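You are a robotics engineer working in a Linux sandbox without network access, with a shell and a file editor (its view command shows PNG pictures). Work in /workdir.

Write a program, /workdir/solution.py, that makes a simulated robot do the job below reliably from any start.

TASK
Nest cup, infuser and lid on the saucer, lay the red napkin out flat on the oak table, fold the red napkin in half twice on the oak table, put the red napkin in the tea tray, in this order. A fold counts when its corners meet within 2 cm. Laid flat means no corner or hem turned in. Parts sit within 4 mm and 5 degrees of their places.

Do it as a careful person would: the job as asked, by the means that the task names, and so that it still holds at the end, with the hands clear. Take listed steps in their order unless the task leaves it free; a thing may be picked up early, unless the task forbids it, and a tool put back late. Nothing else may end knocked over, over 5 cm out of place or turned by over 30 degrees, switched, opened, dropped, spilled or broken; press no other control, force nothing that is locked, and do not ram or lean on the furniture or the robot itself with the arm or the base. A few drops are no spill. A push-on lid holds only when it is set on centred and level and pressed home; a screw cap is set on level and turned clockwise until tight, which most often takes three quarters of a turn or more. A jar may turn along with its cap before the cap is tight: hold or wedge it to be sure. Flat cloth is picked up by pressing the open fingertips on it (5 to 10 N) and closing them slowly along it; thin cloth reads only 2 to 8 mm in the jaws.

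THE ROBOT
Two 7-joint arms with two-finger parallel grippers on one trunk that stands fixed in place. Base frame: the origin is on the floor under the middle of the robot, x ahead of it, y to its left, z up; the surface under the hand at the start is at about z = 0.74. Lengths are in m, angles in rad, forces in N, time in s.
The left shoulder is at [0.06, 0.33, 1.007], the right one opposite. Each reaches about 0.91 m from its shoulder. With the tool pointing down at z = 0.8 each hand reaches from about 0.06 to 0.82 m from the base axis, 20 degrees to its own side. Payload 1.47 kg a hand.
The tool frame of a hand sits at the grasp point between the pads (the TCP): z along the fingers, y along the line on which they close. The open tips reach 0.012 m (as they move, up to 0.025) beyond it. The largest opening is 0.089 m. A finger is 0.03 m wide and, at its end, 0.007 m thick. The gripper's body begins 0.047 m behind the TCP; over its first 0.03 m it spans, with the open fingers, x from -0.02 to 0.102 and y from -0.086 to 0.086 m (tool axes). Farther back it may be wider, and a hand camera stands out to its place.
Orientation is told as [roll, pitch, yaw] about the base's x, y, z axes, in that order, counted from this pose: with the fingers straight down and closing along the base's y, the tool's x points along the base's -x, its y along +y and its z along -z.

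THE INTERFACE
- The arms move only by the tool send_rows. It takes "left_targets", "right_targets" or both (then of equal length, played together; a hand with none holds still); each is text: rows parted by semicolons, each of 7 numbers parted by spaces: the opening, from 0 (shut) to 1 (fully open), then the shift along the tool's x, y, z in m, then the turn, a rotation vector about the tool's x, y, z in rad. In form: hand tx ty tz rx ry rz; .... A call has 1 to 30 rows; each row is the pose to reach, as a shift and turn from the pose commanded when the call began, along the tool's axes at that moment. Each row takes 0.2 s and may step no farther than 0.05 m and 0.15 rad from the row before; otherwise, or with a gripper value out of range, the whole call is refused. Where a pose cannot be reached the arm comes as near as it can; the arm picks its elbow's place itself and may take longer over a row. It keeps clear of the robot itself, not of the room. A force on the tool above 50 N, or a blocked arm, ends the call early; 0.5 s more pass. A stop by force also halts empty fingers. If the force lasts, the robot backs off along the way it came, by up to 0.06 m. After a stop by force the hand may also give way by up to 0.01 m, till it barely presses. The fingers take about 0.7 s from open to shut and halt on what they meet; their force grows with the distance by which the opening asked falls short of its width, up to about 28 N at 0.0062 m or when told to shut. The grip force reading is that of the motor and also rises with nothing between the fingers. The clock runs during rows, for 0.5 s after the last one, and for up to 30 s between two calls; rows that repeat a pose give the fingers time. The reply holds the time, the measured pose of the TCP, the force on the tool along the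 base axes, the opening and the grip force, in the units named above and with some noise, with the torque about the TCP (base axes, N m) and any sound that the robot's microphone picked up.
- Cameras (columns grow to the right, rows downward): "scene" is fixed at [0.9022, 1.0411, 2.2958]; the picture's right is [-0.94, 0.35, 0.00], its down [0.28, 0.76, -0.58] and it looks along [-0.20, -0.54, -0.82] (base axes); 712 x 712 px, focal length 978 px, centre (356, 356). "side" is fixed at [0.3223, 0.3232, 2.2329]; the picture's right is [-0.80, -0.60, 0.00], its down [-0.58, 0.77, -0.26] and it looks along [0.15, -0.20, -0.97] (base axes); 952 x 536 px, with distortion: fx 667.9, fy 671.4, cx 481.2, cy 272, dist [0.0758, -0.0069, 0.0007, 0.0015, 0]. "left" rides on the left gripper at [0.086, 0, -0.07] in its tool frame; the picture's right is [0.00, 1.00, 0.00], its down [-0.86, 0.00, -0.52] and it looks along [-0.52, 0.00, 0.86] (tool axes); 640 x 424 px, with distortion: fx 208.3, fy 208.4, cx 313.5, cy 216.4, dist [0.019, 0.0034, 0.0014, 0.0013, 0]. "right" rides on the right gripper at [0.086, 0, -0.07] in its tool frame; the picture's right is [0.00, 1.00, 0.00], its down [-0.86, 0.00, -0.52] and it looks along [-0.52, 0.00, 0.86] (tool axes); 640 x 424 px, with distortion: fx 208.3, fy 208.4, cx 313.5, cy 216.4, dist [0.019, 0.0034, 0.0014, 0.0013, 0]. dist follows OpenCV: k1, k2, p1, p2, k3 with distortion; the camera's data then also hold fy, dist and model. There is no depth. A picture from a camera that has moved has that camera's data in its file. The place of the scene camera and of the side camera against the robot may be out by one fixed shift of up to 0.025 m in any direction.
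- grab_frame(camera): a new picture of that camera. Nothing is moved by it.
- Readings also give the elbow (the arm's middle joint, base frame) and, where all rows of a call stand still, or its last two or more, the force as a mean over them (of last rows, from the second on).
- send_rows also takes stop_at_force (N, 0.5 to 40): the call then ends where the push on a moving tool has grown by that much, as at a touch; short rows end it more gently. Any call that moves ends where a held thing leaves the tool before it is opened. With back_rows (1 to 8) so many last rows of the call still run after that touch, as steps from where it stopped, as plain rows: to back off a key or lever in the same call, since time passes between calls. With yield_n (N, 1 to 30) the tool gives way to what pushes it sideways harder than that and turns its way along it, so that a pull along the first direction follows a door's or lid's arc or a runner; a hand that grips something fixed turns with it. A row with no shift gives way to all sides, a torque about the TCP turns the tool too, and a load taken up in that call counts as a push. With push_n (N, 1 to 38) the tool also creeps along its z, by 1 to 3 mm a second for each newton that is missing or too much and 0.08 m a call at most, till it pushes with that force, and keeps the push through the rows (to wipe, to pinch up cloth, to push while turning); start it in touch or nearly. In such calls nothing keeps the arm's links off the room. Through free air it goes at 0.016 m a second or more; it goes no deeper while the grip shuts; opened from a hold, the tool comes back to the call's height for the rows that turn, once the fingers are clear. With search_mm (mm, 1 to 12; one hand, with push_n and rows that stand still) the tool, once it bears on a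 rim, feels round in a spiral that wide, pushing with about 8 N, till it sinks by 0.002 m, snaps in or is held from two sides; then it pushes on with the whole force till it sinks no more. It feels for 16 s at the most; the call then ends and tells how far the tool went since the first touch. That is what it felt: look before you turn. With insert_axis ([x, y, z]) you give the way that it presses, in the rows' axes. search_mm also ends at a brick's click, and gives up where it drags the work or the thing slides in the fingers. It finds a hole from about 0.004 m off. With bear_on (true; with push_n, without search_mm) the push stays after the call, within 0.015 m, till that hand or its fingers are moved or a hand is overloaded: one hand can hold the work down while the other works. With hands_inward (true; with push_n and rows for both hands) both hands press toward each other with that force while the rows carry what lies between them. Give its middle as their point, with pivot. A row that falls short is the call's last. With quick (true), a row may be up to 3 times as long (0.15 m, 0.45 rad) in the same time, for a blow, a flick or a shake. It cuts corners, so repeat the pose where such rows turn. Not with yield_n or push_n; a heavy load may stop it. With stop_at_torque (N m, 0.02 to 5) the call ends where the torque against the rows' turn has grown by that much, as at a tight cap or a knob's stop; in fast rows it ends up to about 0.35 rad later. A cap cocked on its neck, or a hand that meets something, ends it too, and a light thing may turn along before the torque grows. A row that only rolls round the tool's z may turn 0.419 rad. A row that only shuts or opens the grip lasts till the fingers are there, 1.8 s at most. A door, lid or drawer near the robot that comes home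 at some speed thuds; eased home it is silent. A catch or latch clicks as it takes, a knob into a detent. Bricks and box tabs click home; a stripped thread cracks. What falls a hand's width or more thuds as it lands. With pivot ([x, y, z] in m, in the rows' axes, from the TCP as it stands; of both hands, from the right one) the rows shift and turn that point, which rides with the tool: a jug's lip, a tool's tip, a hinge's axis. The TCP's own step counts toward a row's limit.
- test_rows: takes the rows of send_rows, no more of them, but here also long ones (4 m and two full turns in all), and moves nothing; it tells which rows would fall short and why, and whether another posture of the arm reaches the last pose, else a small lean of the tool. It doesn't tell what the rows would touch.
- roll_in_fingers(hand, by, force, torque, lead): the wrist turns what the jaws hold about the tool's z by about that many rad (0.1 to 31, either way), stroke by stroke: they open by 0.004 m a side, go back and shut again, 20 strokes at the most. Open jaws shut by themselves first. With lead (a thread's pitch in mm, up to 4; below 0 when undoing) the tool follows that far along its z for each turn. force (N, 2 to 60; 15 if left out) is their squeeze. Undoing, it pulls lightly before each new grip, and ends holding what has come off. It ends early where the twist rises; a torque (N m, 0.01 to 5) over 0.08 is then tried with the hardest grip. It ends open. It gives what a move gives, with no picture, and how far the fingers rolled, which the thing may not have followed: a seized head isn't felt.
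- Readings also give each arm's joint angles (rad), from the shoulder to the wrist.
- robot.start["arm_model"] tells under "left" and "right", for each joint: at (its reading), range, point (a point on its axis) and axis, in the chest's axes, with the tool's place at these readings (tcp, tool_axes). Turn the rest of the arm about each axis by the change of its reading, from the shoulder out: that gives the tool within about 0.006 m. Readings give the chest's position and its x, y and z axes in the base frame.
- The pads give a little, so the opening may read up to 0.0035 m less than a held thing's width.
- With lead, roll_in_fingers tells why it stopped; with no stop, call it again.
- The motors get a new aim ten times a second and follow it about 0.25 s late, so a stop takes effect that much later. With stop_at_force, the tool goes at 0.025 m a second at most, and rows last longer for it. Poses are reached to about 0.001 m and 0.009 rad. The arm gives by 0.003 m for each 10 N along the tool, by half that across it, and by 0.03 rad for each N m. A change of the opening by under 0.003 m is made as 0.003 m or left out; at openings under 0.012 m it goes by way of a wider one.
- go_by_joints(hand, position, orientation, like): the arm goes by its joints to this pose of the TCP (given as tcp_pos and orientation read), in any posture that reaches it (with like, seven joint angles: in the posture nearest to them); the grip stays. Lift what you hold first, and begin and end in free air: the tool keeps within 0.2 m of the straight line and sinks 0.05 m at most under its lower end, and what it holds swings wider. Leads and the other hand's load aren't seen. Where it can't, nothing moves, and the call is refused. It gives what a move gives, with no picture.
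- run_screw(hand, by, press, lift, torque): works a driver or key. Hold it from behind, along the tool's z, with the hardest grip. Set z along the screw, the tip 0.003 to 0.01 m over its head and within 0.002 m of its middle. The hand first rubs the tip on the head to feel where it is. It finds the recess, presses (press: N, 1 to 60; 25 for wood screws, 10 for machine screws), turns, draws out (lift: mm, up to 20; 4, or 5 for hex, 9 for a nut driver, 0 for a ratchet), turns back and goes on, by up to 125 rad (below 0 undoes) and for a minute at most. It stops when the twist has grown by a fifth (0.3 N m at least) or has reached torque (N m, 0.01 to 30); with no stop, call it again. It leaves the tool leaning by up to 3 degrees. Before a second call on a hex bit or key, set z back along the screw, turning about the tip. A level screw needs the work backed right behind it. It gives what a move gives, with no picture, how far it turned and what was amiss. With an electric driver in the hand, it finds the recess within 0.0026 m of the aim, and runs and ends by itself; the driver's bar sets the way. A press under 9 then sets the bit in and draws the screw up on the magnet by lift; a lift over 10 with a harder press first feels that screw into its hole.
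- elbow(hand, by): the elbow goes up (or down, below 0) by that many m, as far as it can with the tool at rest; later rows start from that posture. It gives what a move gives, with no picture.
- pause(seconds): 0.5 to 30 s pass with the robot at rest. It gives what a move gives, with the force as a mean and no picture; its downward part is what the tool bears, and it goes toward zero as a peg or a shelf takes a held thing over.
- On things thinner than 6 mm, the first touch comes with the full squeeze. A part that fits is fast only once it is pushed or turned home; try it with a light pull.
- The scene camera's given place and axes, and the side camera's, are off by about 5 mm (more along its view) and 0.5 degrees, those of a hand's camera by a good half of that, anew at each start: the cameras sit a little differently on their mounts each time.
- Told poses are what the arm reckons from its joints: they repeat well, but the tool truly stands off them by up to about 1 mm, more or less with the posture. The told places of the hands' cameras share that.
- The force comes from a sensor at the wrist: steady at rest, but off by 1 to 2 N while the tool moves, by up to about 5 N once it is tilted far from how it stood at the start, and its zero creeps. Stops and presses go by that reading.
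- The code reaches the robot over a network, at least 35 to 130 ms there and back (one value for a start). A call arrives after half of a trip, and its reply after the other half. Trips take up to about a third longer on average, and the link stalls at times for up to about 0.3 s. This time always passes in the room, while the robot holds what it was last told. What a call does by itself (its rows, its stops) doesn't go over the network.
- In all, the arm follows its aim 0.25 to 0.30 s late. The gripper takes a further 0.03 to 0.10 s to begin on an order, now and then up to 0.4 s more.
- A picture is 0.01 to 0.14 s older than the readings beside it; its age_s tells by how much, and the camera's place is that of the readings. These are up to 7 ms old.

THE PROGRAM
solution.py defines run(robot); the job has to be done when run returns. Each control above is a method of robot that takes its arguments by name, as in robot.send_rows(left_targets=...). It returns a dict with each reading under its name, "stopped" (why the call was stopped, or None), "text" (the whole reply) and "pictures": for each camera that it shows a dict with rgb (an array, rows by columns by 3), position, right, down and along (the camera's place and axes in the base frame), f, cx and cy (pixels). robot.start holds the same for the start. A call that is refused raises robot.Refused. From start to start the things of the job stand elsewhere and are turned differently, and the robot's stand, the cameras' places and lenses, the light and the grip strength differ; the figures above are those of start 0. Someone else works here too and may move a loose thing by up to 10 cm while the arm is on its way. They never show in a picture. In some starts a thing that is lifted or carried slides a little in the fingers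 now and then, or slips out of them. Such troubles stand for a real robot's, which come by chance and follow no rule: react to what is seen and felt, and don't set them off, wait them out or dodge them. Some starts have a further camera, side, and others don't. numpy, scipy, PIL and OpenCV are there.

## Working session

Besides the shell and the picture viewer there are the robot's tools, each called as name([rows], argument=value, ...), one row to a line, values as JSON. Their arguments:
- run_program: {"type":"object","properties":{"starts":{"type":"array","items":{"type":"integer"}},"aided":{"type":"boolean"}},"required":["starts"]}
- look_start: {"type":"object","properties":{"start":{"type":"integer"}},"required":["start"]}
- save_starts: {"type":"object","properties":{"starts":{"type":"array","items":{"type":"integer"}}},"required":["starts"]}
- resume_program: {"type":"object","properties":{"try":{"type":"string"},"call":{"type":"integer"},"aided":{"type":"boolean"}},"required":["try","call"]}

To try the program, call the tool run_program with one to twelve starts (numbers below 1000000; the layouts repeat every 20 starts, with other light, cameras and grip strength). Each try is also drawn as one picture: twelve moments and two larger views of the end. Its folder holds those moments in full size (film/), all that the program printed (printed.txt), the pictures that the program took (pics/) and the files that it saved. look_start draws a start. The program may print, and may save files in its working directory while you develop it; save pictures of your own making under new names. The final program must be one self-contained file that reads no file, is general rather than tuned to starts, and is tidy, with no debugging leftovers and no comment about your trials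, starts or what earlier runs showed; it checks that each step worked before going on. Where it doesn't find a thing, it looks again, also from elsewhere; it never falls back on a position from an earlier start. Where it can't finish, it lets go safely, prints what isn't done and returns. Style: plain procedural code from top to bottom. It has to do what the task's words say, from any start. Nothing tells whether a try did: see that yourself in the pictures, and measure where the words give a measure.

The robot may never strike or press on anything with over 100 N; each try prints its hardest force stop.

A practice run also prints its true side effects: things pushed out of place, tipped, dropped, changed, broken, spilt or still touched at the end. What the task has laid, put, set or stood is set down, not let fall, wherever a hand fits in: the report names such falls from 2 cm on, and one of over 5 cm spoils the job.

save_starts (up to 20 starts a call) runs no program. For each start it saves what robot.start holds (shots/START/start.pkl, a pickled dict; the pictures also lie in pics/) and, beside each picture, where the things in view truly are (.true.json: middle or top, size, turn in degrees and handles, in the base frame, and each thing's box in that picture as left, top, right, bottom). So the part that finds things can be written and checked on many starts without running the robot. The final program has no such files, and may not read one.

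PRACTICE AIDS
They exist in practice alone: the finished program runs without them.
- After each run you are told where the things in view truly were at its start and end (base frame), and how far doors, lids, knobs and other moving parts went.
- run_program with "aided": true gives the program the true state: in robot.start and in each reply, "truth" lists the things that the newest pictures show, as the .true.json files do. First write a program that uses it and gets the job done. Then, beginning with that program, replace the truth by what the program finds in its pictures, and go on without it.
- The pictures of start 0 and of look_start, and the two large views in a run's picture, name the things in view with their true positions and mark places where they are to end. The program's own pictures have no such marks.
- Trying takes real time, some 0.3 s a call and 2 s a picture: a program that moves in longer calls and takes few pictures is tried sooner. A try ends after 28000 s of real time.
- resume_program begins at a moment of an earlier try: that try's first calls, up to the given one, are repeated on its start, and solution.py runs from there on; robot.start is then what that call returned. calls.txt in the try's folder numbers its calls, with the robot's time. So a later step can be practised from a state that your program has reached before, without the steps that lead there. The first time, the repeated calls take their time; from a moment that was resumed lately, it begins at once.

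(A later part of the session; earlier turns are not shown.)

View /workdir/view/ov_scene_0.png

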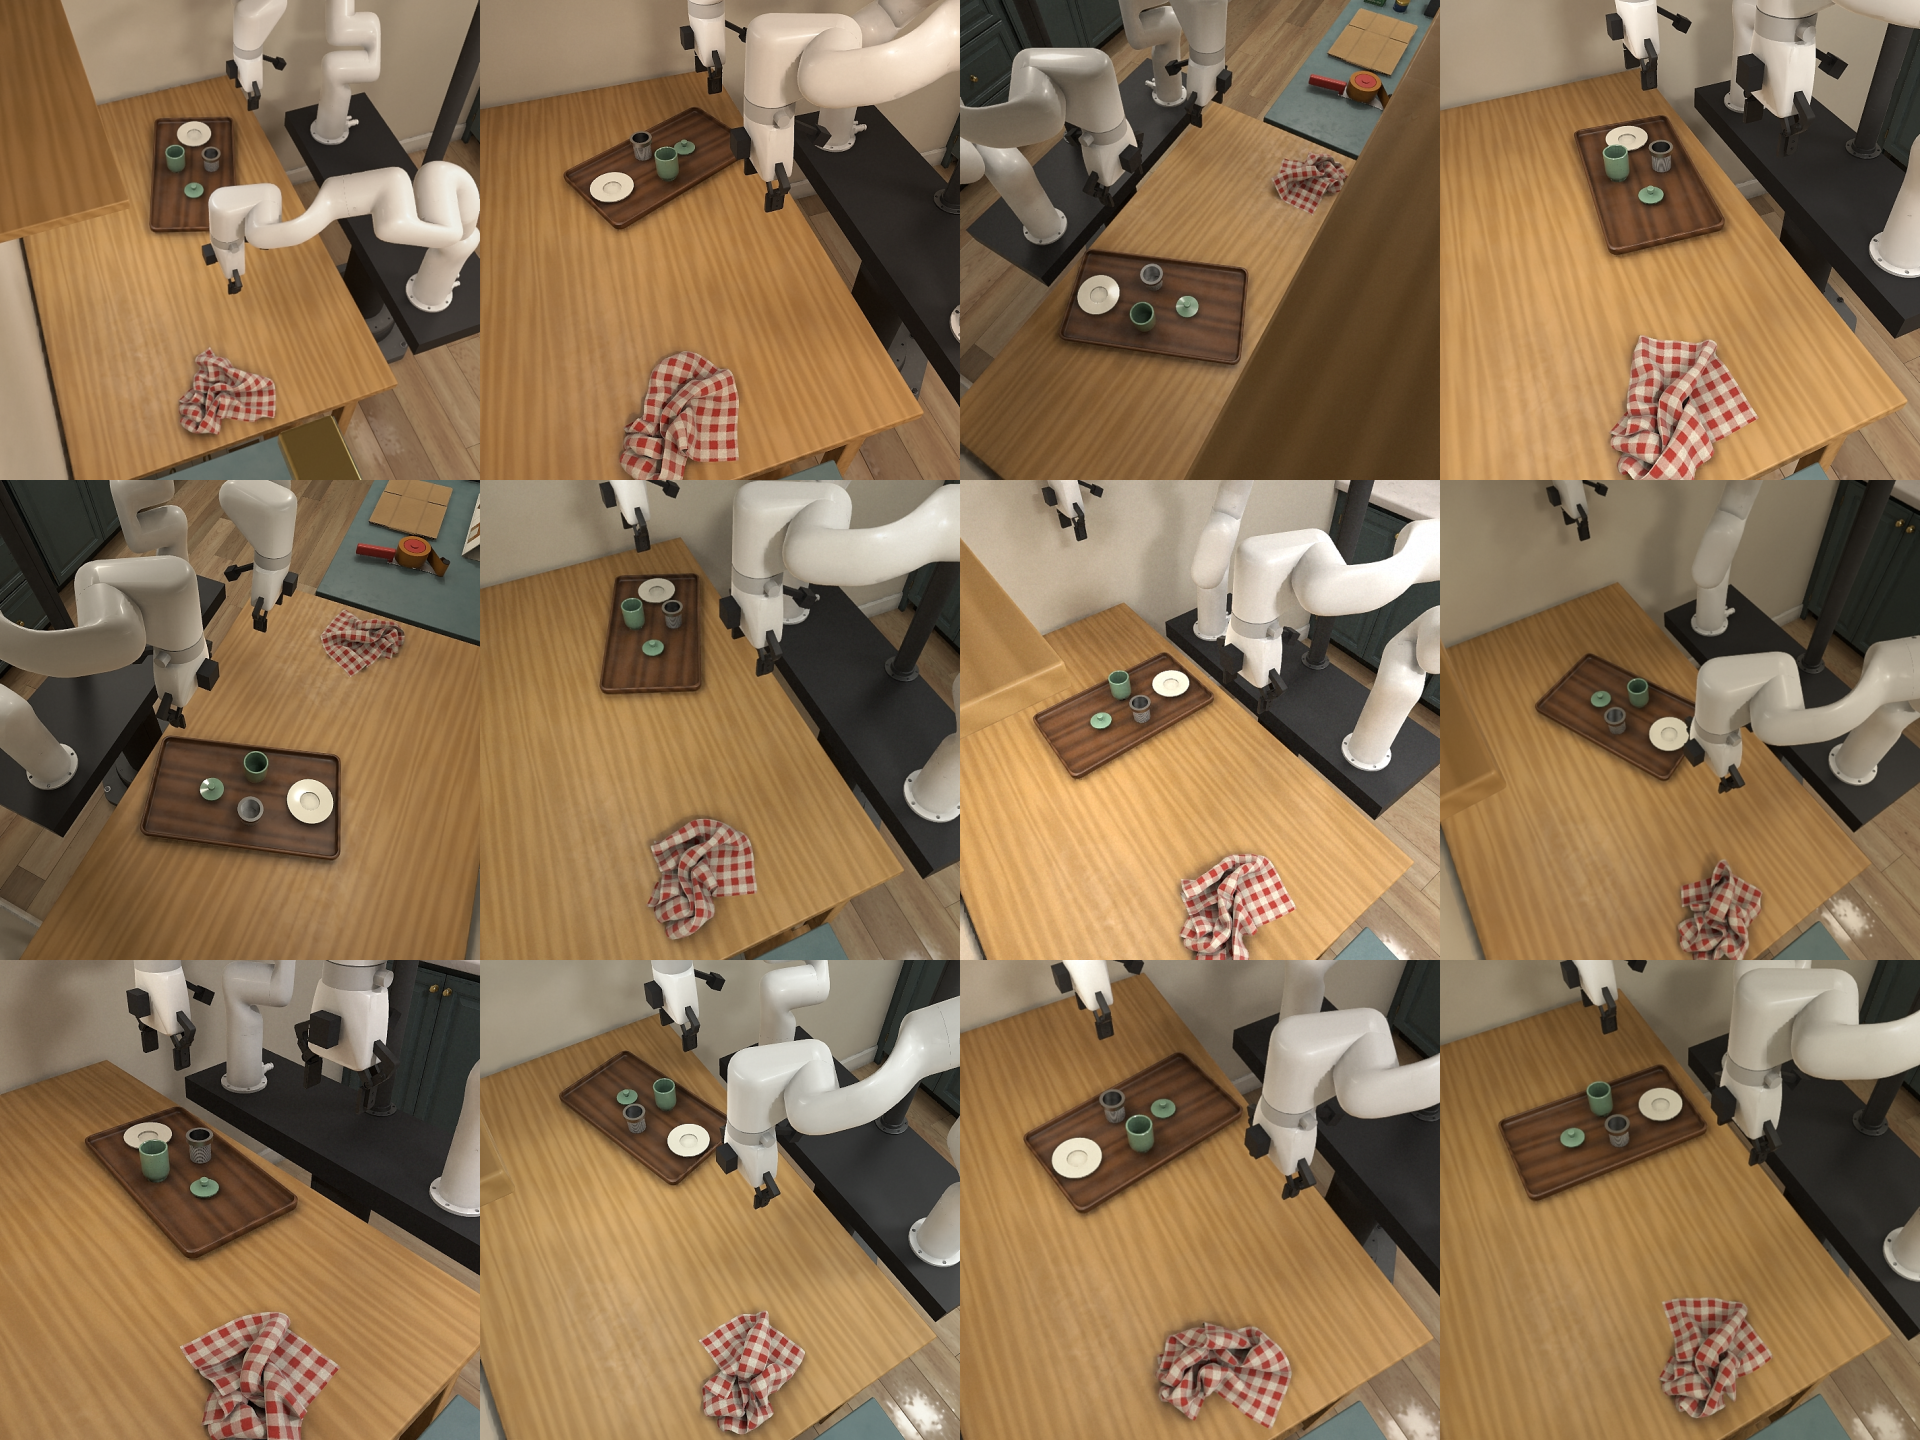

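View /workdir/view/ov_scene_12.png

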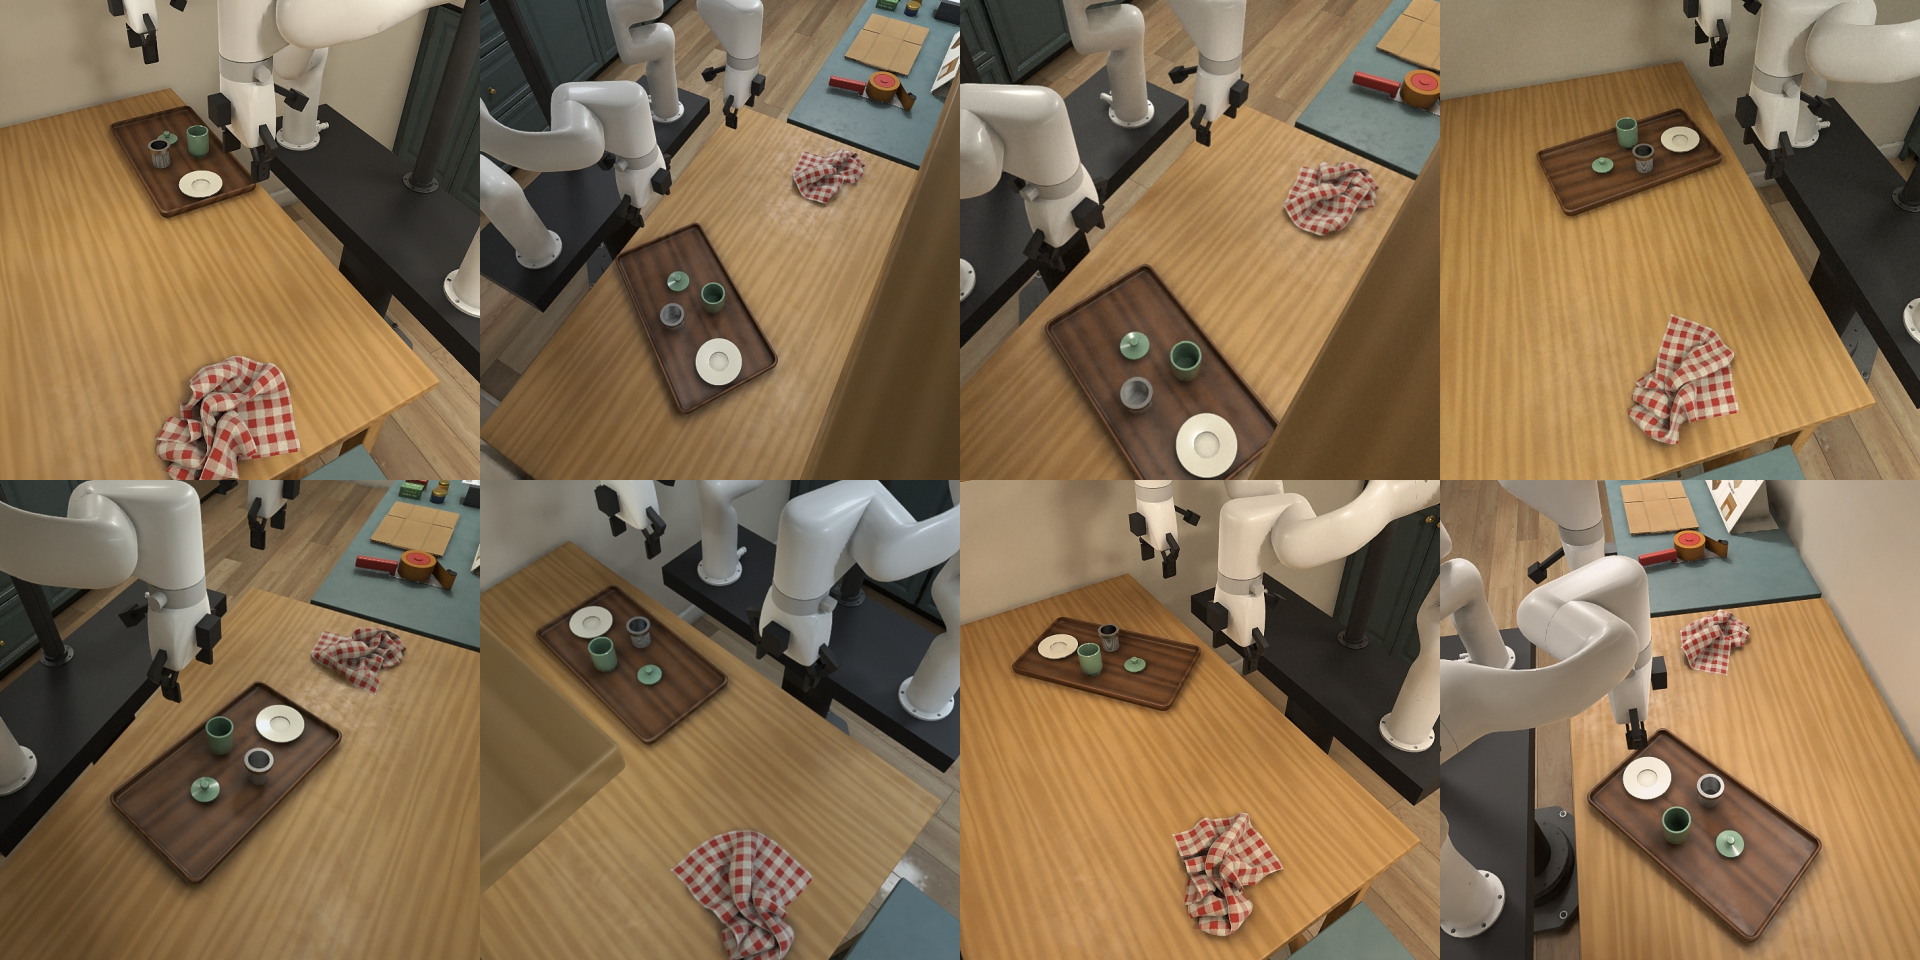

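View /workdir/view/ov_right_0.png

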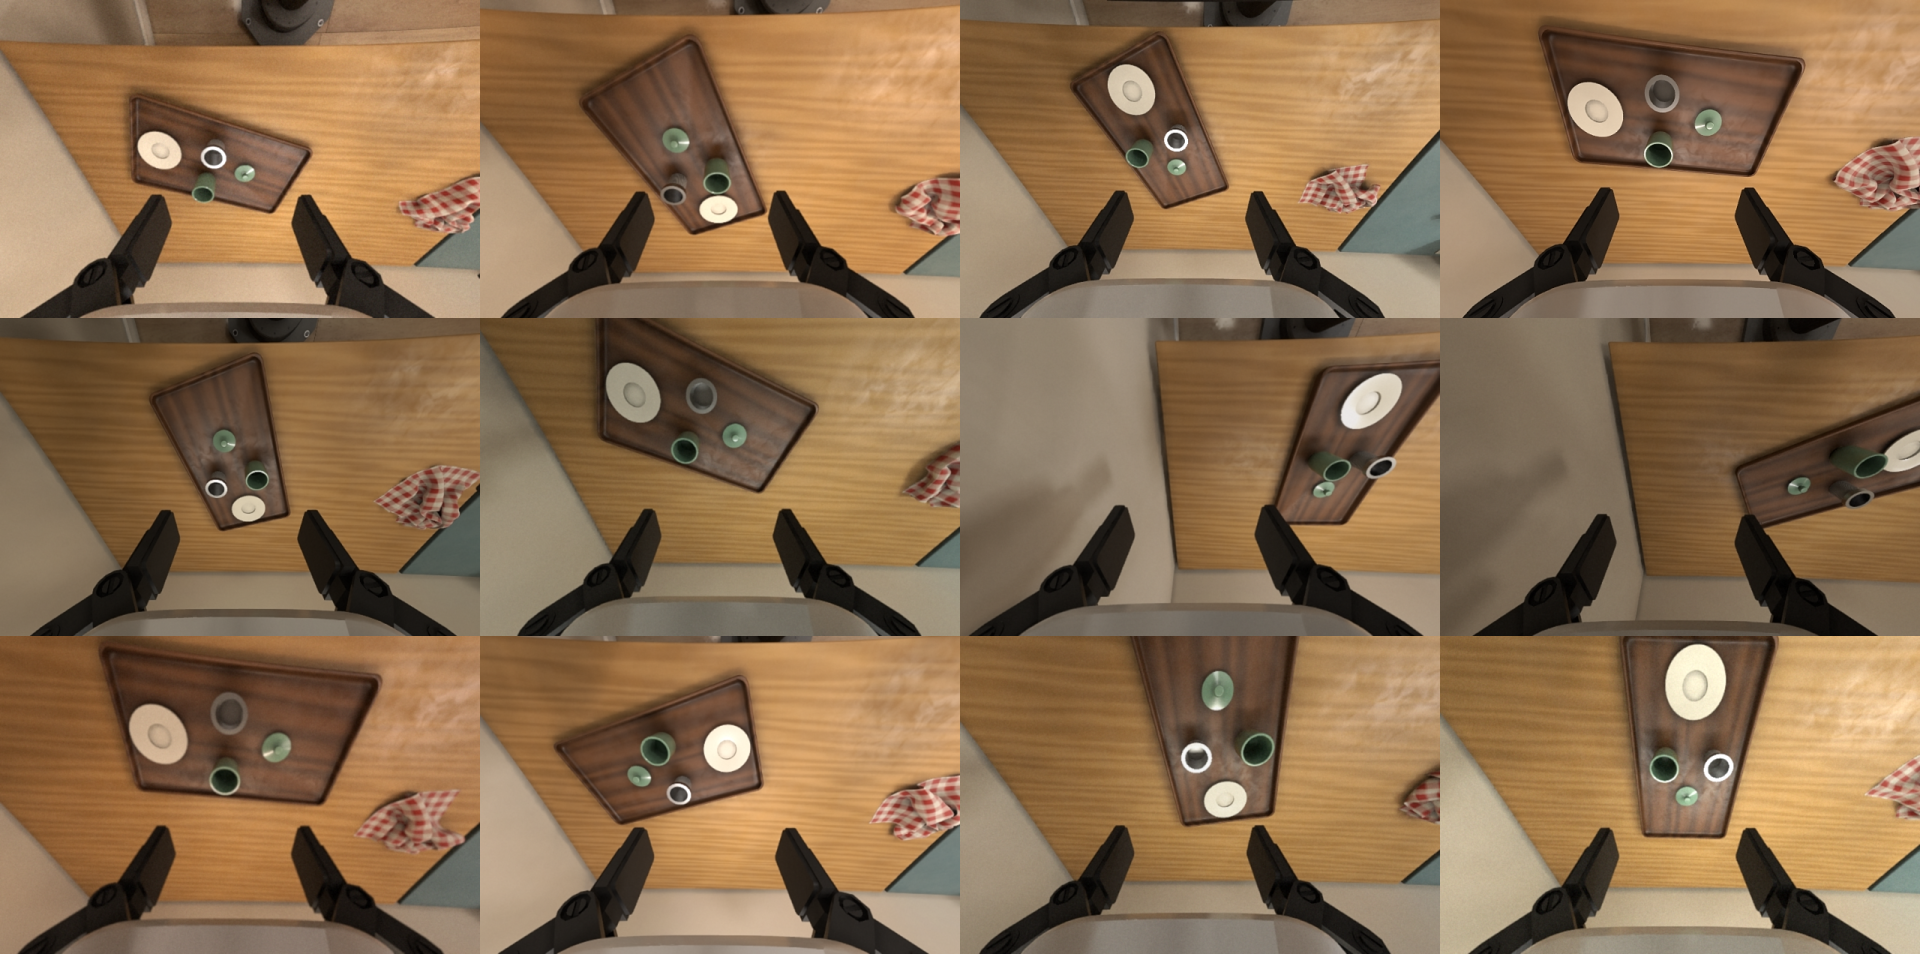

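```bash
cd /workdir; mkdir -p src exp; cat > src/base.py <<'E'
import time
import numpy as np
import cv2
from scipy.spatial.transform import Rotation as Rot

DOWN = np.diag([-1.0, 1.0, -1.0])
GAP = 0.089
S = {}

def rot(yaw=0.0, pitch=0.0, roll=0.0):
    """Tool axes: fingers down, leaned by roll and pitch, then turned by yaw."""
    return Rot.from_euler('xyz', [roll, pitch, yaw]).as_matrix() @ DOWN

def note(r):
    S['r'] = r
    return r

def pos(h):
    return np.array(S['r'][h + '_tcp_pos'], float)

def axes(h):
    return Rot.from_euler('xyz', S['r'][h + '_orientation']).as_matrix() @ DOWN

def gap(h):
    return S['r'][h + '_finger_gap']

def force(h):
    return np.array(S['r'][h + '_wrist_force'], float)

def begin(robot):
    S['robot'] = robot
    note(robot.start)
    S['open'] = {h: (0.0 if gap(h) < 0.012 else min(1.0, gap(h) / GAP)) for h in ('left', 'right')}

def rows_text(h, poses):
    p0, R0 = pos(h), axes(h)
    out = []
    for p, R, g in poses:
        t = R0.T @ (np.asarray(p) - p0)
        w = Rot.from_matrix(R0.T @ R).as_rotvec()
        out.append(' '.join('%.5f' % v for v in [g, *t, *w]))
    return '; '.join(out)

def play(paths, **kw):
    n = max(len(v) for v in paths.values())
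    paths = {h: v + [v[-1]] * (n - len(v)) for h, v in paths.items()}
    for i in range(0, n, 30):
        args = {h + '_targets': rows_text(h, v[i:i + 30]) for h, v in paths.items()}
        r = note(S['robot'].send_rows(**args, **kw))
        for h, v in paths.items():
            S['open'][h] = v[i:i + 30][-1][2]
        if r['stopped']:
            break
    return r

def line(p0, R0, p1, R1, g, step=0.04, turn=0.13, n=None):
    w = Rot.from_matrix(R0.T @ R1).as_rotvec()
    p0, p1 = np.asarray(p0, float), np.asarray(p1, float)
    if n is None:
        n = int(max(1, np.ceil(np.linalg.norm(p1 - p0) / step), np.ceil(np.linalg.norm(w) / turn)))
    return [(p0 + (p1 - p0) * k / n, R0 @ Rot.from_rotvec(w * k / n).as_matrix(), g) for k in range(1, n + 1)]

def route(h, *ways, g=None, step=0.04, hold=0):
    p, R = pos(h), axes(h)
    g = S['open'][h] if g is None else g
    out = []
    for w in ways:
        p1, R1 = (w if isinstance(w, tuple) else (w, R))
        out += line(p, R, p1, R1, g, step)
        p, R = np.asarray(p1, float), R1
    return out + [out[-1]] * hold

def move(h, *ways, g=None, step=0.04, hold=0, **kw):
    return play({h: route(h, *ways, g=g, step=step, hold=hold)}, **kw)

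def grip(h, g, n=1):
    return play({h: [(pos(h), axes(h), g)] * n})

def shot(cam):
    r = S['robot'].grab_frame(camera=cam)
    return r['pictures'][cam]
E
cat > exp/e1.py <<'E'
import os, pickle
def run(robot):
    begin(robot)
    print(os.getcwd(), os.listdir('.'), os.path.exists('/workdir/src'))
    T = {t['name']: t for t in robot.start['truth'] if 'centre' in t}
    print(type(robot.start['truth']), T)
    t0 = time.time()
    for name in ['green cup', 'steel infuser', 'green lid', 'saucer']:
        c = np.array(T[name]['centre'])
        r = move('right', (np.array([c[0], c[1], 0.87]), rot()))
        print(name, time.time() - t0, r['time'], list(r.keys()), list(r.get('pictures', {}).keys()))
        print(r['text'])
        p = shot('right')
        print(time.time() - t0)
    move('right', (np.array([0.4, -0.3, 1.0]), rot()))
    c = np.array(T['red napkin']['own_corners'][2])
    r = move('left', (np.array([0.66, 0.4, 0.95]), rot()))
    shot('left')
    print(r['text'])
    r = robot.grab_frame(camera='scene'); print(r.keys(), r['text'], r.get('truth'))
E
cat > tools/mk.sh <<'E'
#!/bin/bash
cd /workdir; cat "$@" > solution.py; python3 -m py_compile solution.py && echo built
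E
chmod +x tools/mk.sh; tools/mk.sh src/base.py exp/e1.py
```

```text
built
```

run_program(starts=[0], aided=true)

```text
start 0: the program ran to its end; ended at 11 s after 12 calls; force stops 0; side effects: none; picture: runs/002_start0/film.png
truly, at the start (base frame, m): green cup middle [0.584, -0.339, 0.783], turned -108.0 degrees; steel infuser middle [0.48, -0.305, 0.777], turned -108.0 degrees; green lid middle [0.563, -0.227, 0.761], turned -108.0 degrees; red napkin middle [0.708, 0.429, 0.758], its own corners [[0.748, 0.464, 0.741], [0.803, 0.397, 0.744], [0.682, 0.284, 0.741], [0.596, 0.501, 0.741]], 32% lying open; oak table top [0.674, -0.085, 0.74], turned 90.0 degrees; tea tray top [0.538, -0.303, 0.746], turned 72.0 degrees; tea tray middle [0.538, -0.303, 0.751], turned 72.0 degrees; saucer middle [0.49, -0.453, 0.752], turned -108.0 degrees
truly, at the end (base frame, m): green cup middle [0.584, -0.339, 0.783], turned -108.0 degrees; steel infuser middle [0.48, -0.305, 0.777], turned -108.0 degrees; green lid middle [0.563, -0.227, 0.761], turned -108.0 degrees; red napkin middle [0.708, 0.429, 0.758], its own corners [[0.748, 0.464, 0.741], [0.803, 0.397, 0.744], [0.682, 0.284, 0.741], [0.596, 0.501, 0.741]], 32% lying open; oak table top [0.674, -0.085, 0.74], turned 90.0 degrees; tea tray top [0.538, -0.303, 0.746], turned 72.0 degrees; tea tray middle [0.538, -0.303, 0.751], turned 72.0 degrees; saucer middle [0.49, -0.453, 0.752], turned -108.0 degrees
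force: [-0.1, 0.0, -0.1]
right_ft_torque: [-0.02, -0.01, 0.01]
right_finger_gap: 0.0888
right_gripper_force: 0.1
right_joint angles: [1.438, -0.606, -1.616, 2.234, -0.731, 1.011, -2.885]
right_elbow: [0.09, -0.5041, 1.2461]
right joints allow a turn about the tool's z of: [6.283, -0.349]
chest position: [-0.0001, -0.0002, 1.0069]
chest axes: [[1.0, -0.0002, 0.0], [0.0002, 1.0, 0.0001], [0.0, -0.0001, 1.0]]
8.812272071838379
time: 11.1
left_tcp_pos: [0.6599, 0.3995, 0.9503]
left_orientation: [-0.002, 0.0, 0.0]
left_wrist_force: [-0.1, -0.4, -0.6]
left_ft_torque: [0.06, -0.01, 0.0]
left_finger_gap: 0.0888
left_gripper_force: 0.0
left_joint angles: [-0.627, 0.569, 0.695, 1.443, -0.368, 1.264, -3.042]
left_elbow: [0.235, 0.4149, 1.232]
right_tcp_pos: [0.4, -0.2995, 0.9998]
right_orientation: [-0.002, 0.005, -0.002]
right_wrist_force: [0.3, 0.1, -0.3]
right_ft_torque: [-0.02, 0.03, 0.0]
right_finger_gap: 0.0888
right_gripper_force: 0.0
right_joint angles: [1.11, -0.71, -0.803, 2.351, -0.499, 1.363, -2.58]
right_elbow: [0.0209, -0.4929, 1.2531]
left joints allow a turn about the tool's z of: [0.175, -6.283]
chest position: [-0.0, -0.0002, 1.0069]
chest axes: [[1.0, 0.0001, 0.0], [-0.0001, 1.0, 0.0001], [0.0, -0.0001, 1.0]]
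dict_keys(['stopped', 'text', 'taken', 'truth', 'pictures']) taken [{'name': 'green cup', 'centre': [0.584, -0.339, 0.783], 'size': [0.057, 0.057, 0.075], 'yaw': -108.0, 'tilt': 0, 'foot_top_z': [0.746, 0.821]}, {'name': 'steel infuser', 'centre': [0.48, -0.305, 0.777], 'size': [0.057, 0.057, 0.063], 'yaw': -108.0, 'tilt': 0, 'foot_top_z': [0.746, 0.809]}, {'name': 'green lid', 'centre': [0.563, -0.227, 0.761], 'size': [0.058, 0.058, 0.031], 'yaw': -108.0, 'tilt': 0, 'foot_top_z': [0.746, 0.777]}, {'name': 'red napkin', 'centre': [0.708, 0.429, 0.758], 'corners': [[0.563, 0.443, 0.745], [0.682, 0.284, 0.741], [0.813, 0.451, 0.752], [0.737, 0.511, 0.741]], 'top_z': 0.795, 'own_corners': [[0.748, 0.464, 0.741], [0.803, 0.397, 0.744], [0.682, 0.284, 0.741], [0.596, 0.501, 0.741]], 'lies_open': 0.32}, {'name': 'oak table', 'top': [0.674, -0.085, 0.74], 'size': [1.24, 0.81], 'yaw': 90.0}, {'name': 'tea tray', 'top': [0.538, -0.303, 0.746], 'size': [0.446, 0.246], 'yaw': 72.0}, {'name': 'tea tray', 'centre': [0.538, -0.303, 0.751], 'size': [0.46, 0.26, 0.022], 'yaw': 72.0, 'tilt': 0, 'foot_top_z': [0.74, 0.762]}, {'name': 'saucer', 'centre': [0.49, -0.453, 0.752], 'size': [0.11, 0.11, 0.012], 'yaw': -108.0, 'tilt': 0, 'foot_top_z': [0.746, 0.758]}]
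```

```bash
cd /workdir; ls -R runs | head -60; head -40 runs/002_start0/printed.txt | cut -c1-400; cat runs/002_start0/calls.txt | cut -c1-200
```

```text
runs:
002_start0

runs/002_start0:
calls.txt
film
film.png
pics
printed.txt
solution.py

runs/002_start0/film:
00_0s.png
01_0s.png
02_5s.png
03_5s.png
04_5s.png
05_11s.png
06_11s.png
07_11s.png
08_11s.png
09_11s.png
10_11s.png
11_11s.png

runs/002_start0/pics:
000_left.json
000_left.png
000_right.json
000_right.png
000_scene.json
000_scene.png
000_side.json
000_side.png
002_right.json
002_right.png
004_right.json
004_right.png
007_right.json
007_right.png
009_right.json
009_right.png
013_left.json
013_left.png
014_scene.json
014_scene.png
/workdir/runs/002_start0 ['.link', 'solution.py', 'printed.txt', 'pics'] True
<class 'list'> {'green cup': {'name': 'green cup', 'centre': [0.584, -0.339, 0.783], 'size': [0.057, 0.057, 0.075], 'yaw': -108.0, 'tilt': 0, 'foot_top_z': [0.746, 0.821]}, 'steel infuser': {'name': 'steel infuser', 'centre': [0.48, -0.305, 0.777], 'size': [0.057, 0.057, 0.063], 'yaw': -108.0, 'tilt': 0, 'foot_top_z': [0.746, 0.809]}, 'green lid': {'name': 'green lid', 'centre': [0.563, -0.227, 0.
green cup 1.6338307857513428 2.4 ['stopped', 'text', 'time', 'left_tcp_pos', 'left_orientation', 'left_wrist_force', 'left_ft_torque', 'left_finger_gap', 'left_gripper_force', 'left_joint angles', 'left_elbow', 'right_tcp_pos', 'right_orientation', 'right_wrist_force', 'right_ft_torque', 'right_finger_gap', 'right_gripper_force', 'right_joint angles', 'right_elbow', "right joints allow a turn abou
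time: 2.4
left_tcp_pos: [0.6132, 0.2308, 0.9847]
left_orientation: [0.0, -0.002, 0.001]
left_wrist_force: [0.0, 0.1, -0.1]
left_ft_torque: [-0.01, 0.01, 0.0]
left_finger_gap: 0.0888
left_gripper_force: 0.0
left_joint angles: [-0.487, 0.405, 0.813, 1.599, -0.304, 1.269, -2.763]
left_elbow: [0.2091, 0.366, 1.262]
right_tcp_pos: [0.5834, -0.3386, 0.8704]
right_orientation: [0.0, 0.002, 0.001]
right_wrist_force: [0.1, 0.2, 0.2]
right_ft_torque: [-0.01, -0.01, 0.01]
right_finger_gap: 0.0888
right_gripper_force: 0.1
right_joint angles: [2.093, -0.651, -1.936, 1.923, -0.698, 1.075, -2.688]
right_elbow: [0.198, -0.4722, 1.229]
right joints allow a turn about the tool's z of: [6.109, -0.524]
chest position: [-0.0, 0.0, 1.0069]
chest axes: [[1.0, 0.0001, 0.0], [-0.0001, 1.0, -0.0001], [0.0, 0.0001, 1.0]]
2.5838420391082764
steel infuser 4.080132007598877 3.9 ['stopped', 'text', 'time', 'left_tcp_pos', 'left_orientation', 'left_wrist_force', 'left_ft_torque', 'left_finger_gap', 'left_gripper_force', 'left_joint angles', 'left_elbow', 'right_tcp_pos', 'right_orientation', 'right_wrist_force', 'right_ft_torque', 'right_finger_gap', 'right_gripper_force', 'right_joint angles', 'right_elbow', "right joints allow a turn a
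time: 3.9
left_tcp_pos: [0.6133, 0.2307, 0.9847]
left_orientation: [0.0, 0.0, 0.0]
left_wrist_force: [0.1, -0.1, -0.1]
left_ft_torque: [0.01, 0.02, 0.0]
left_finger_gap: 0.0888
left_gripper_force: 0.1
left_joint angles: [-0.485, 0.405, 0.813, 1.597, -0.304, 1.271, -2.763]
left_elbow: [0.2091, 0.366, 1.262]
right_tcp_pos: [0.4799, -0.3056, 0.8692]
right_orientation: [-0.002, -0.001, 0.0]
right_wrist_force: [-0.1, 0.0, -0.1]
right_ft_torque: [0.01, -0.01, 0.01]
right_finger_gap: 0.0888
right_gripper_force: 0.0
1 2.4 s send_rows
2 2.5 s grab_frame
3 3.9 s send_rows
4 4.0 s grab_frame
5 5.3 s send_rows
6 5.4 s grab_frame
7 7.4 s send_rows
8 7.5 s grab_frame
9 9.4 s send_rows
10 11.1 s send_rows
11 11.2 s grab_frame
12 11.3 s grab_frame
```

```bash
cd /workdir; cat > tools/mont.py <<'E'
import sys,cv2,numpy as np
# mont.py out cols width files...
out=sys.argv[1]; cols=int(sys.argv[2]); W=int(sys.argv[3]); fs=sys.argv[4:]
ims=[]
for f in fs:
    im=cv2.imread(f); h=int(im.shape[0]*W/im.shape[1]); im=cv2.resize(im,(W,h),interpolation=cv2.INTER_AREA if W<im.shape[1] else cv2.INTER_CUBIC)
    t='/'.join(f.split('/')[-3::2]).replace('.png','')
    cv2.putText(im,t,(4,14),0,0.45,(0,0,0),3);cv2.putText(im,t,(4,14),0,0.45,(255,255,255),1)
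    ims.append(im)
rows=[]
for i in range(0,len(ims),cols):
    l=ims[i:i+cols]; H=max(x.shape[0] for x in l)
    l=[np.pad(x,((0,H-x.shape[0]),(0,0),(0,0))) for x in l]
    while len(l)<cols: l.append(l[0]*0)
    rows.append(np.hstack(l))
cv2.imwrite(out,np.vstack(rows))
E
P=runs/002_start0/pics; python3 tools/mont.py view/m.png 2 900 $P/002_right.png $P/004_right.png $P/007_right.png $P/009_right.png $P/013_left.png
```

```text
(no output)
```

View /workdir/view/m.png

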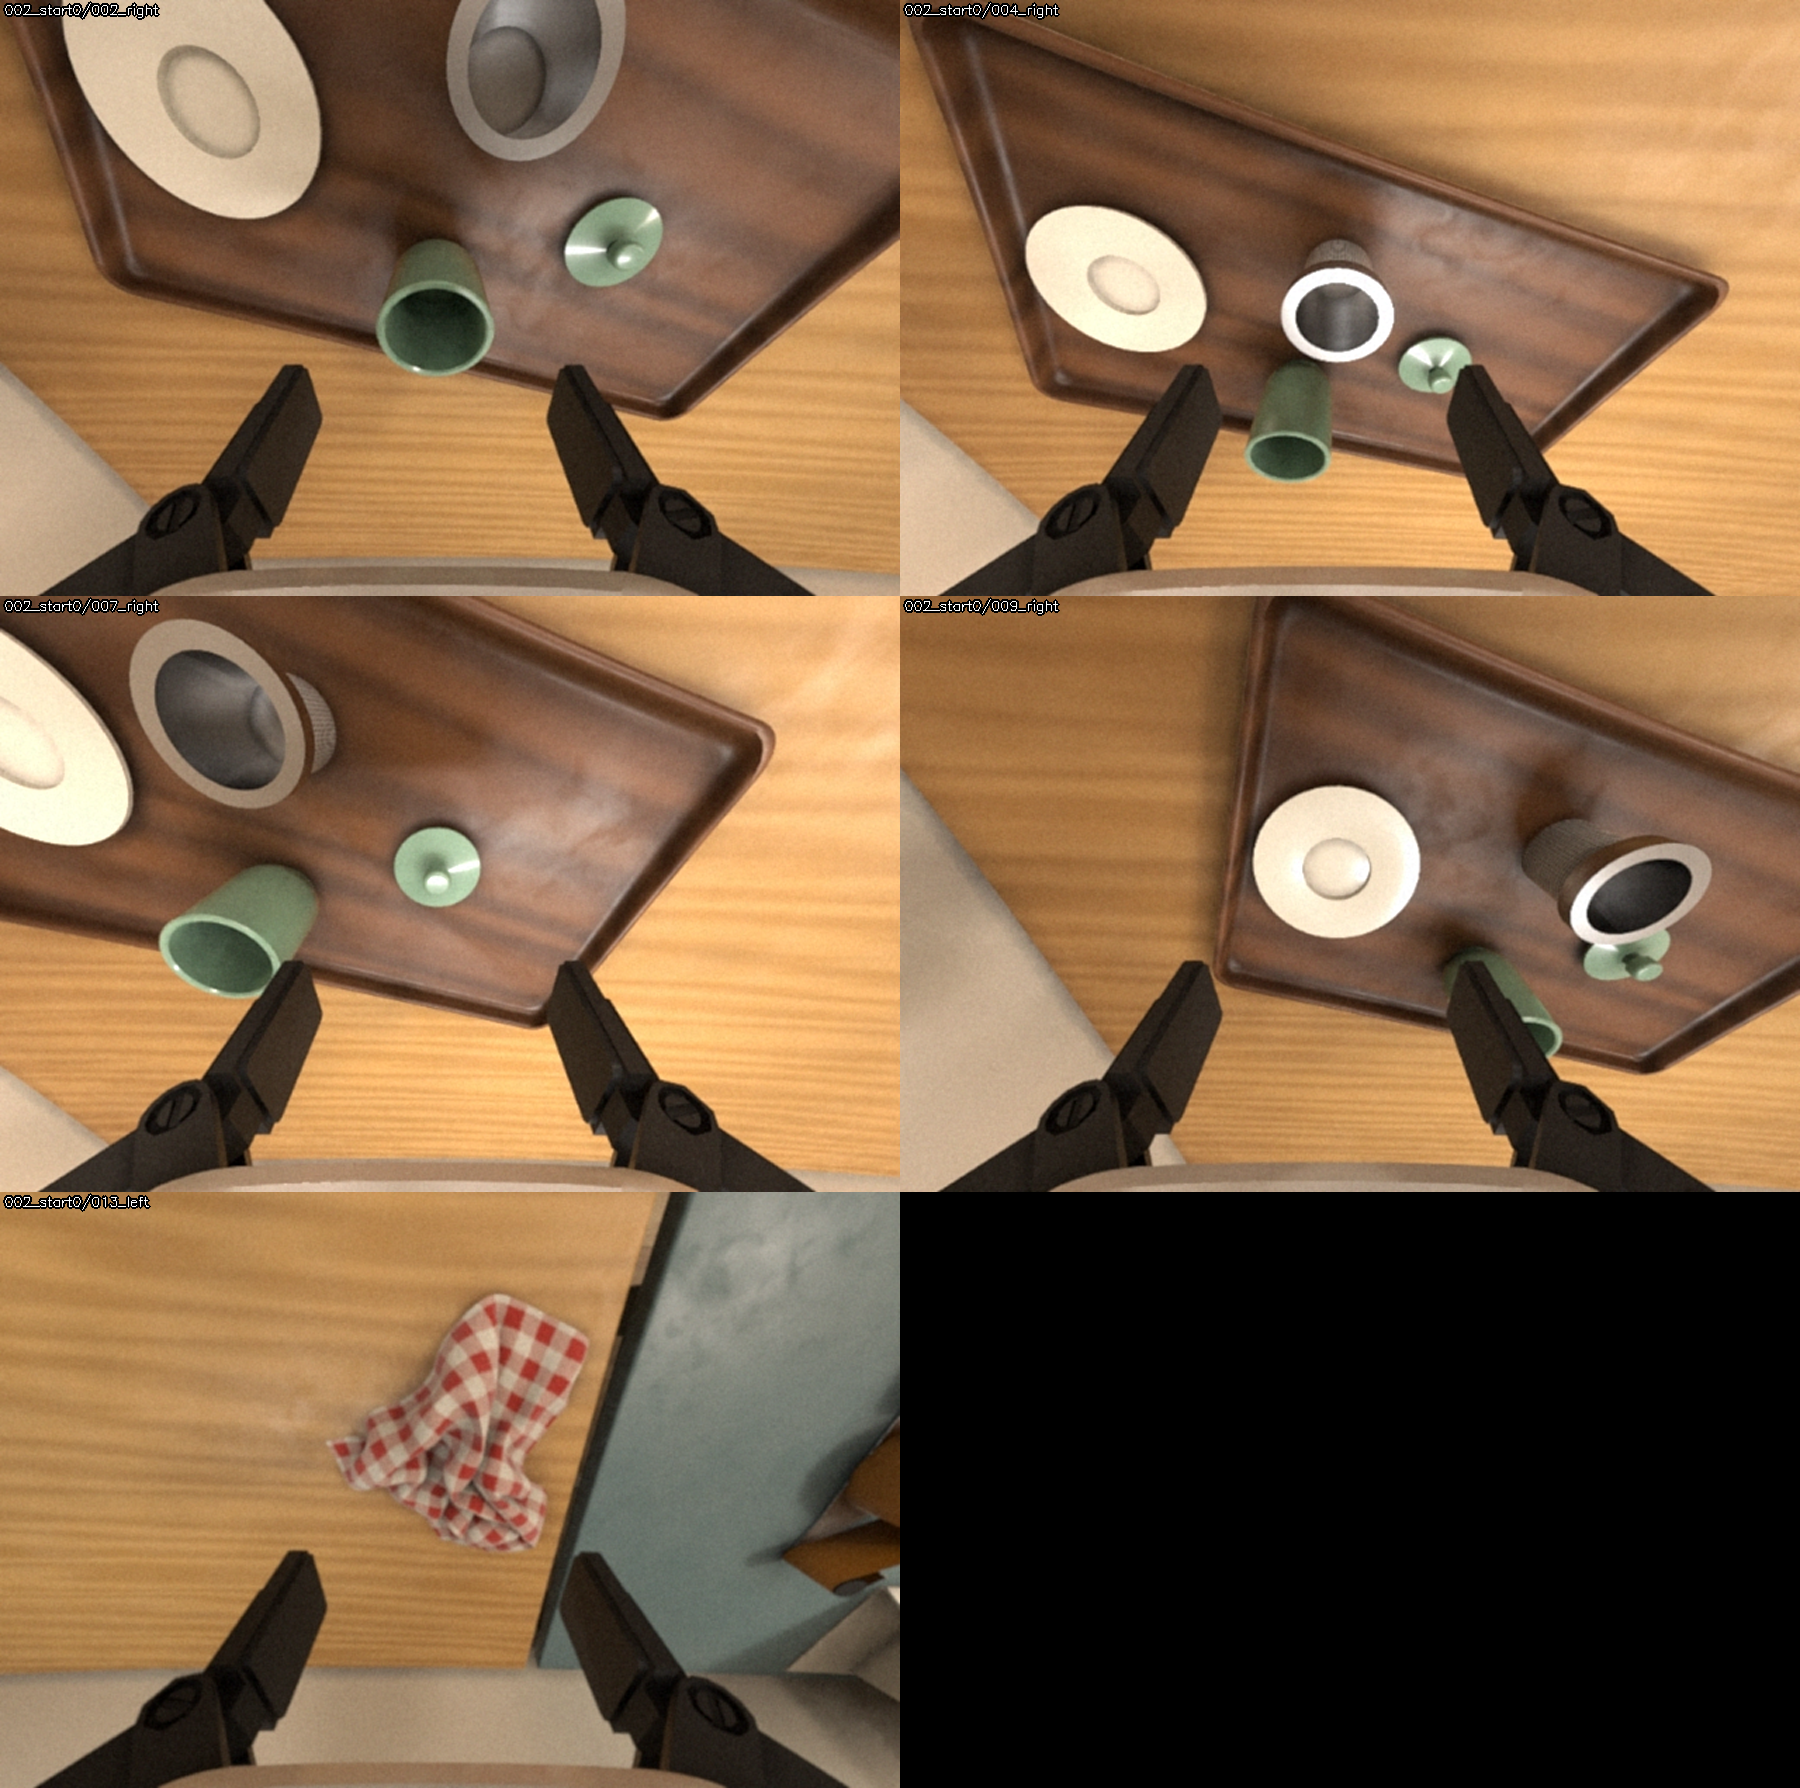

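```bash
cd /workdir; cat > exp/e2.py <<'E'
def nap(cam='scene'):
    r = S['robot'].grab_frame(camera=cam)
    for t in r.get('truth', []):
        if 'napkin' in t['name']:
            print('   NAP', t.get('own_corners'), t.get('lies_open'), t.get('top_z'), t.get('centre'))
            return t
def st(tag, h):
    r = S['r']
    print(tag, 't', r['time'], 'real %.0f' % (time.time() - T0), pos(h), r[h + '_orientation'], 'F', force(h), 'gap', gap(h), r[h + '_gripper_force'], r['stopped'])
T0 = time.time()
def run(robot):
    begin(robot)
    h = 'left'
    for g in [1.0, 0.7, 0.5, 0.3, 0.15, 0.0]:
        move(h, (np.array([0.5, 0.2, 0.775]), rot()), g=g, hold=3)
        st('above', h)
        move(h, np.array([0.5, 0.2, 0.745]), step=0.002, stop_at_force=4)
        st('touch %.2f' % g, h)
    move(h, np.array([0.5, 0.2, 0.80]))
    move(h, (np.array([0.682, 0.30, 0.80]), rot(0.0)), g=0.45)
    shot(h)
    move(h, np.array([0.682, 0.30, 0.75]), step=0.004, stop_at_force=3)
    st('touch', h)
    p, R = pos(h), axes(h)
    play({h: [(p, R, 0.45)] * 4 + [(p, R, g) for g in np.linspace(0.42, 0, 12)] + [(p, R, 0)] * 2}, push_n=7)
    st('pinched', h)
    print(S['r']['text'])
    shot(h)
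    move(h, pos(h) + [0, 0, 0.05], step=0.015)
    st('lift', h)
    shot(h); nap()
    move(h, np.array([0.55, 0.22, 1.25]), step=0.03)
    st('lift', h)
    shot(h); nap()
    move('right', (np.array([0.5, -0.2, 1.05]), rot(0, 0, 1.0)))
    st('look', 'right')
    shot('right'); nap('side')
E
tools/mk.sh src/base.py exp/e2.py
```

```text
built
```

run_program(starts=[0], aided=true)

```text
start 0: the program ran to its end; ended at 44 s after 27 calls; force stops 0; side effects: napkin is still touched; picture: runs/003_start0/film.png
truly, at the start (base frame, m): green cup middle [0.584, -0.339, 0.783], turned -108.0 degrees; steel infuser middle [0.48, -0.305, 0.777], turned -108.0 degrees; green lid middle [0.563, -0.227, 0.761], turned -108.0 degrees; red napkin middle [0.708, 0.429, 0.758], its own corners [[0.748, 0.464, 0.741], [0.803, 0.397, 0.744], [0.682, 0.284, 0.741], [0.596, 0.501, 0.741]], 32% lying open; oak table top [0.674, -0.085, 0.74], turned 90.0 degrees; tea tray top [0.538, -0.303, 0.746], turned 72.0 degrees; tea tray middle [0.538, -0.303, 0.751], turned 72.0 degrees; saucer middle [0.49, -0.453, 0.752], turned -108.0 degrees
truly, at the end (base frame, m): green cup middle [0.584, -0.339, 0.783], turned -108.0 degrees; steel infuser middle [0.48, -0.305, 0.777], turned -108.0 degrees; green lid middle [0.563, -0.227, 0.761], turned -108.0 degrees; red napkin middle [0.587, 0.228, 1.029], its own corners [[0.616, 0.275, 0.822], [0.561, 0.157, 0.961], [0.545, 0.231, 1.203], [0.568, 0.235, 0.952]], 11% lying open; oak table top [0.674, -0.085, 0.74], turned 90.0 degrees; tea tray top [0.538, -0.303, 0.746], turned 72.0 degrees; tea tray middle [0.538, -0.303, 0.751], turned 72.0 degrees; saucer middle [0.49, -0.453, 0.752], turned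 -108.0 degrees
0.0 stopped in row 7 (left hand): the force on the tool changed by as much as was asked; the commanded pose now lies on the row's line, as far along as the tool got
above t 22.4 real 16 [0.4996 0.2    0.7748] [0.0, 0.003, 0.0] F [ 0.   0.3 -0.3] gap 0.0 20.5 None
touch 0.00 t 24.5 real 17 [0.4999 0.2003 0.7643] [0.0, 0.003, 0.0] F [-0.3  0.4  0.4] gap 0.0 20.8 stopped in row 7 (left hand): the force on the tool changed by as much as was asked; the commanded pose now lies on the row's line, as far along as the tool got
touch t 30.3 real 27 [0.6823 0.2996 0.7655] [0.003, -0.005, 0.0] F [ 0.3 -0.1  0.6] gap 0.04 0.0 stopped in row 11 (left hand): the force on the tool changed by as much as was asked; the commanded pose now lies on the row's line, as far along as the tool got
pinched t 34.6 real 37 [0.6836 0.299  0.7659] [0.003, -0.01, -0.002] F [-0.9 -0.3  6.6] gap 0.0016 22.1 None
time: 34.6
left_tcp_pos: [0.6836, 0.299, 0.7659]
left_orientation: [0.003, -0.01, -0.002]
left_wrist_force: [-0.9, -0.3, 6.6]
left_mean force: [-0.65, 0.55, 6.7]
left_ft_torque: [0.02, 0.06, 0.01]
left_finger_gap: 0.0016
left_gripper_force: 22.1
left_joint angles: [-0.38, 0.855, 0.565, 1.52, -0.541, 0.915, -2.782]
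left_elbow: [0.3029, 0.3971, 1.1662]
right_tcp_pos: [0.3851, -0.2569, 1.0599]
right_orientation: [0.0, -0.002, 0.0]
right_wrist_force: [-0.2, 0.3, -0.1]
right_mean force: [-0.19, 0.2, -0.08]
right_ft_torque: [-0.04, -0.03, 0.0]
right_finger_gap: 0.0888
right_gripper_force: 0.1
right_joint angles: [1.278, -0.754, -0.731, 2.213, -0.476, 1.543, -2.428]
right_elbow: [0.0441, -0.5049, 1.2469]
left joints allow a turn about the tool's z of: [0.349, -6.283]
chest position: [-0.0002, -0.0002, 1.0069]
chest axes: [[1.0, 0.0, 0.0002], [0.0, 1.0, 0.0001], [-0.0002, -0.0001, 1.0]]
lift t 36.2 real 42 [0.6827 0.2998 0.81  ] [0.005, -0.007, -0.002] F [-0.4  0.  -0.6] gap 0.0012 20.8 None
   NAP [[0.748, 0.464, 0.741], [0.803, 0.397, 0.743], [0.673, 0.303, 0.769], [0.595, 0.492, 0.741]] 0.33 0.798 [0.71, 0.424, 0.759]
lift t 41.0 real 57 [0.5513 0.2213 1.2498] [-0.002, -0.005, 0.002] F [ 0.2 -0.1 -0.4] gap 0.0012 20.6 None
   NAP [[0.611, 0.274, 0.822], [0.569, 0.156, 0.961], [0.546, 0.231, 1.203], [0.565, 0.234, 0.952]] 0.11 1.234 [0.585, 0.227, 1.03]
look t 43.7 real 65 [ 0.4995 -0.2001  1.0497] [1.002, -0.002, -0.002] F [3.1 0.7 3.5] gap 0.0888 0.0 None
   NAP [[0.616, 0.274, 0.822], [0.561, 0.157, 0.961], [0.545, 0.231, 1.203], [0.568, 0.235, 0.952]] 0.11 1.234 [0.587, 0.228, 1.03]
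```

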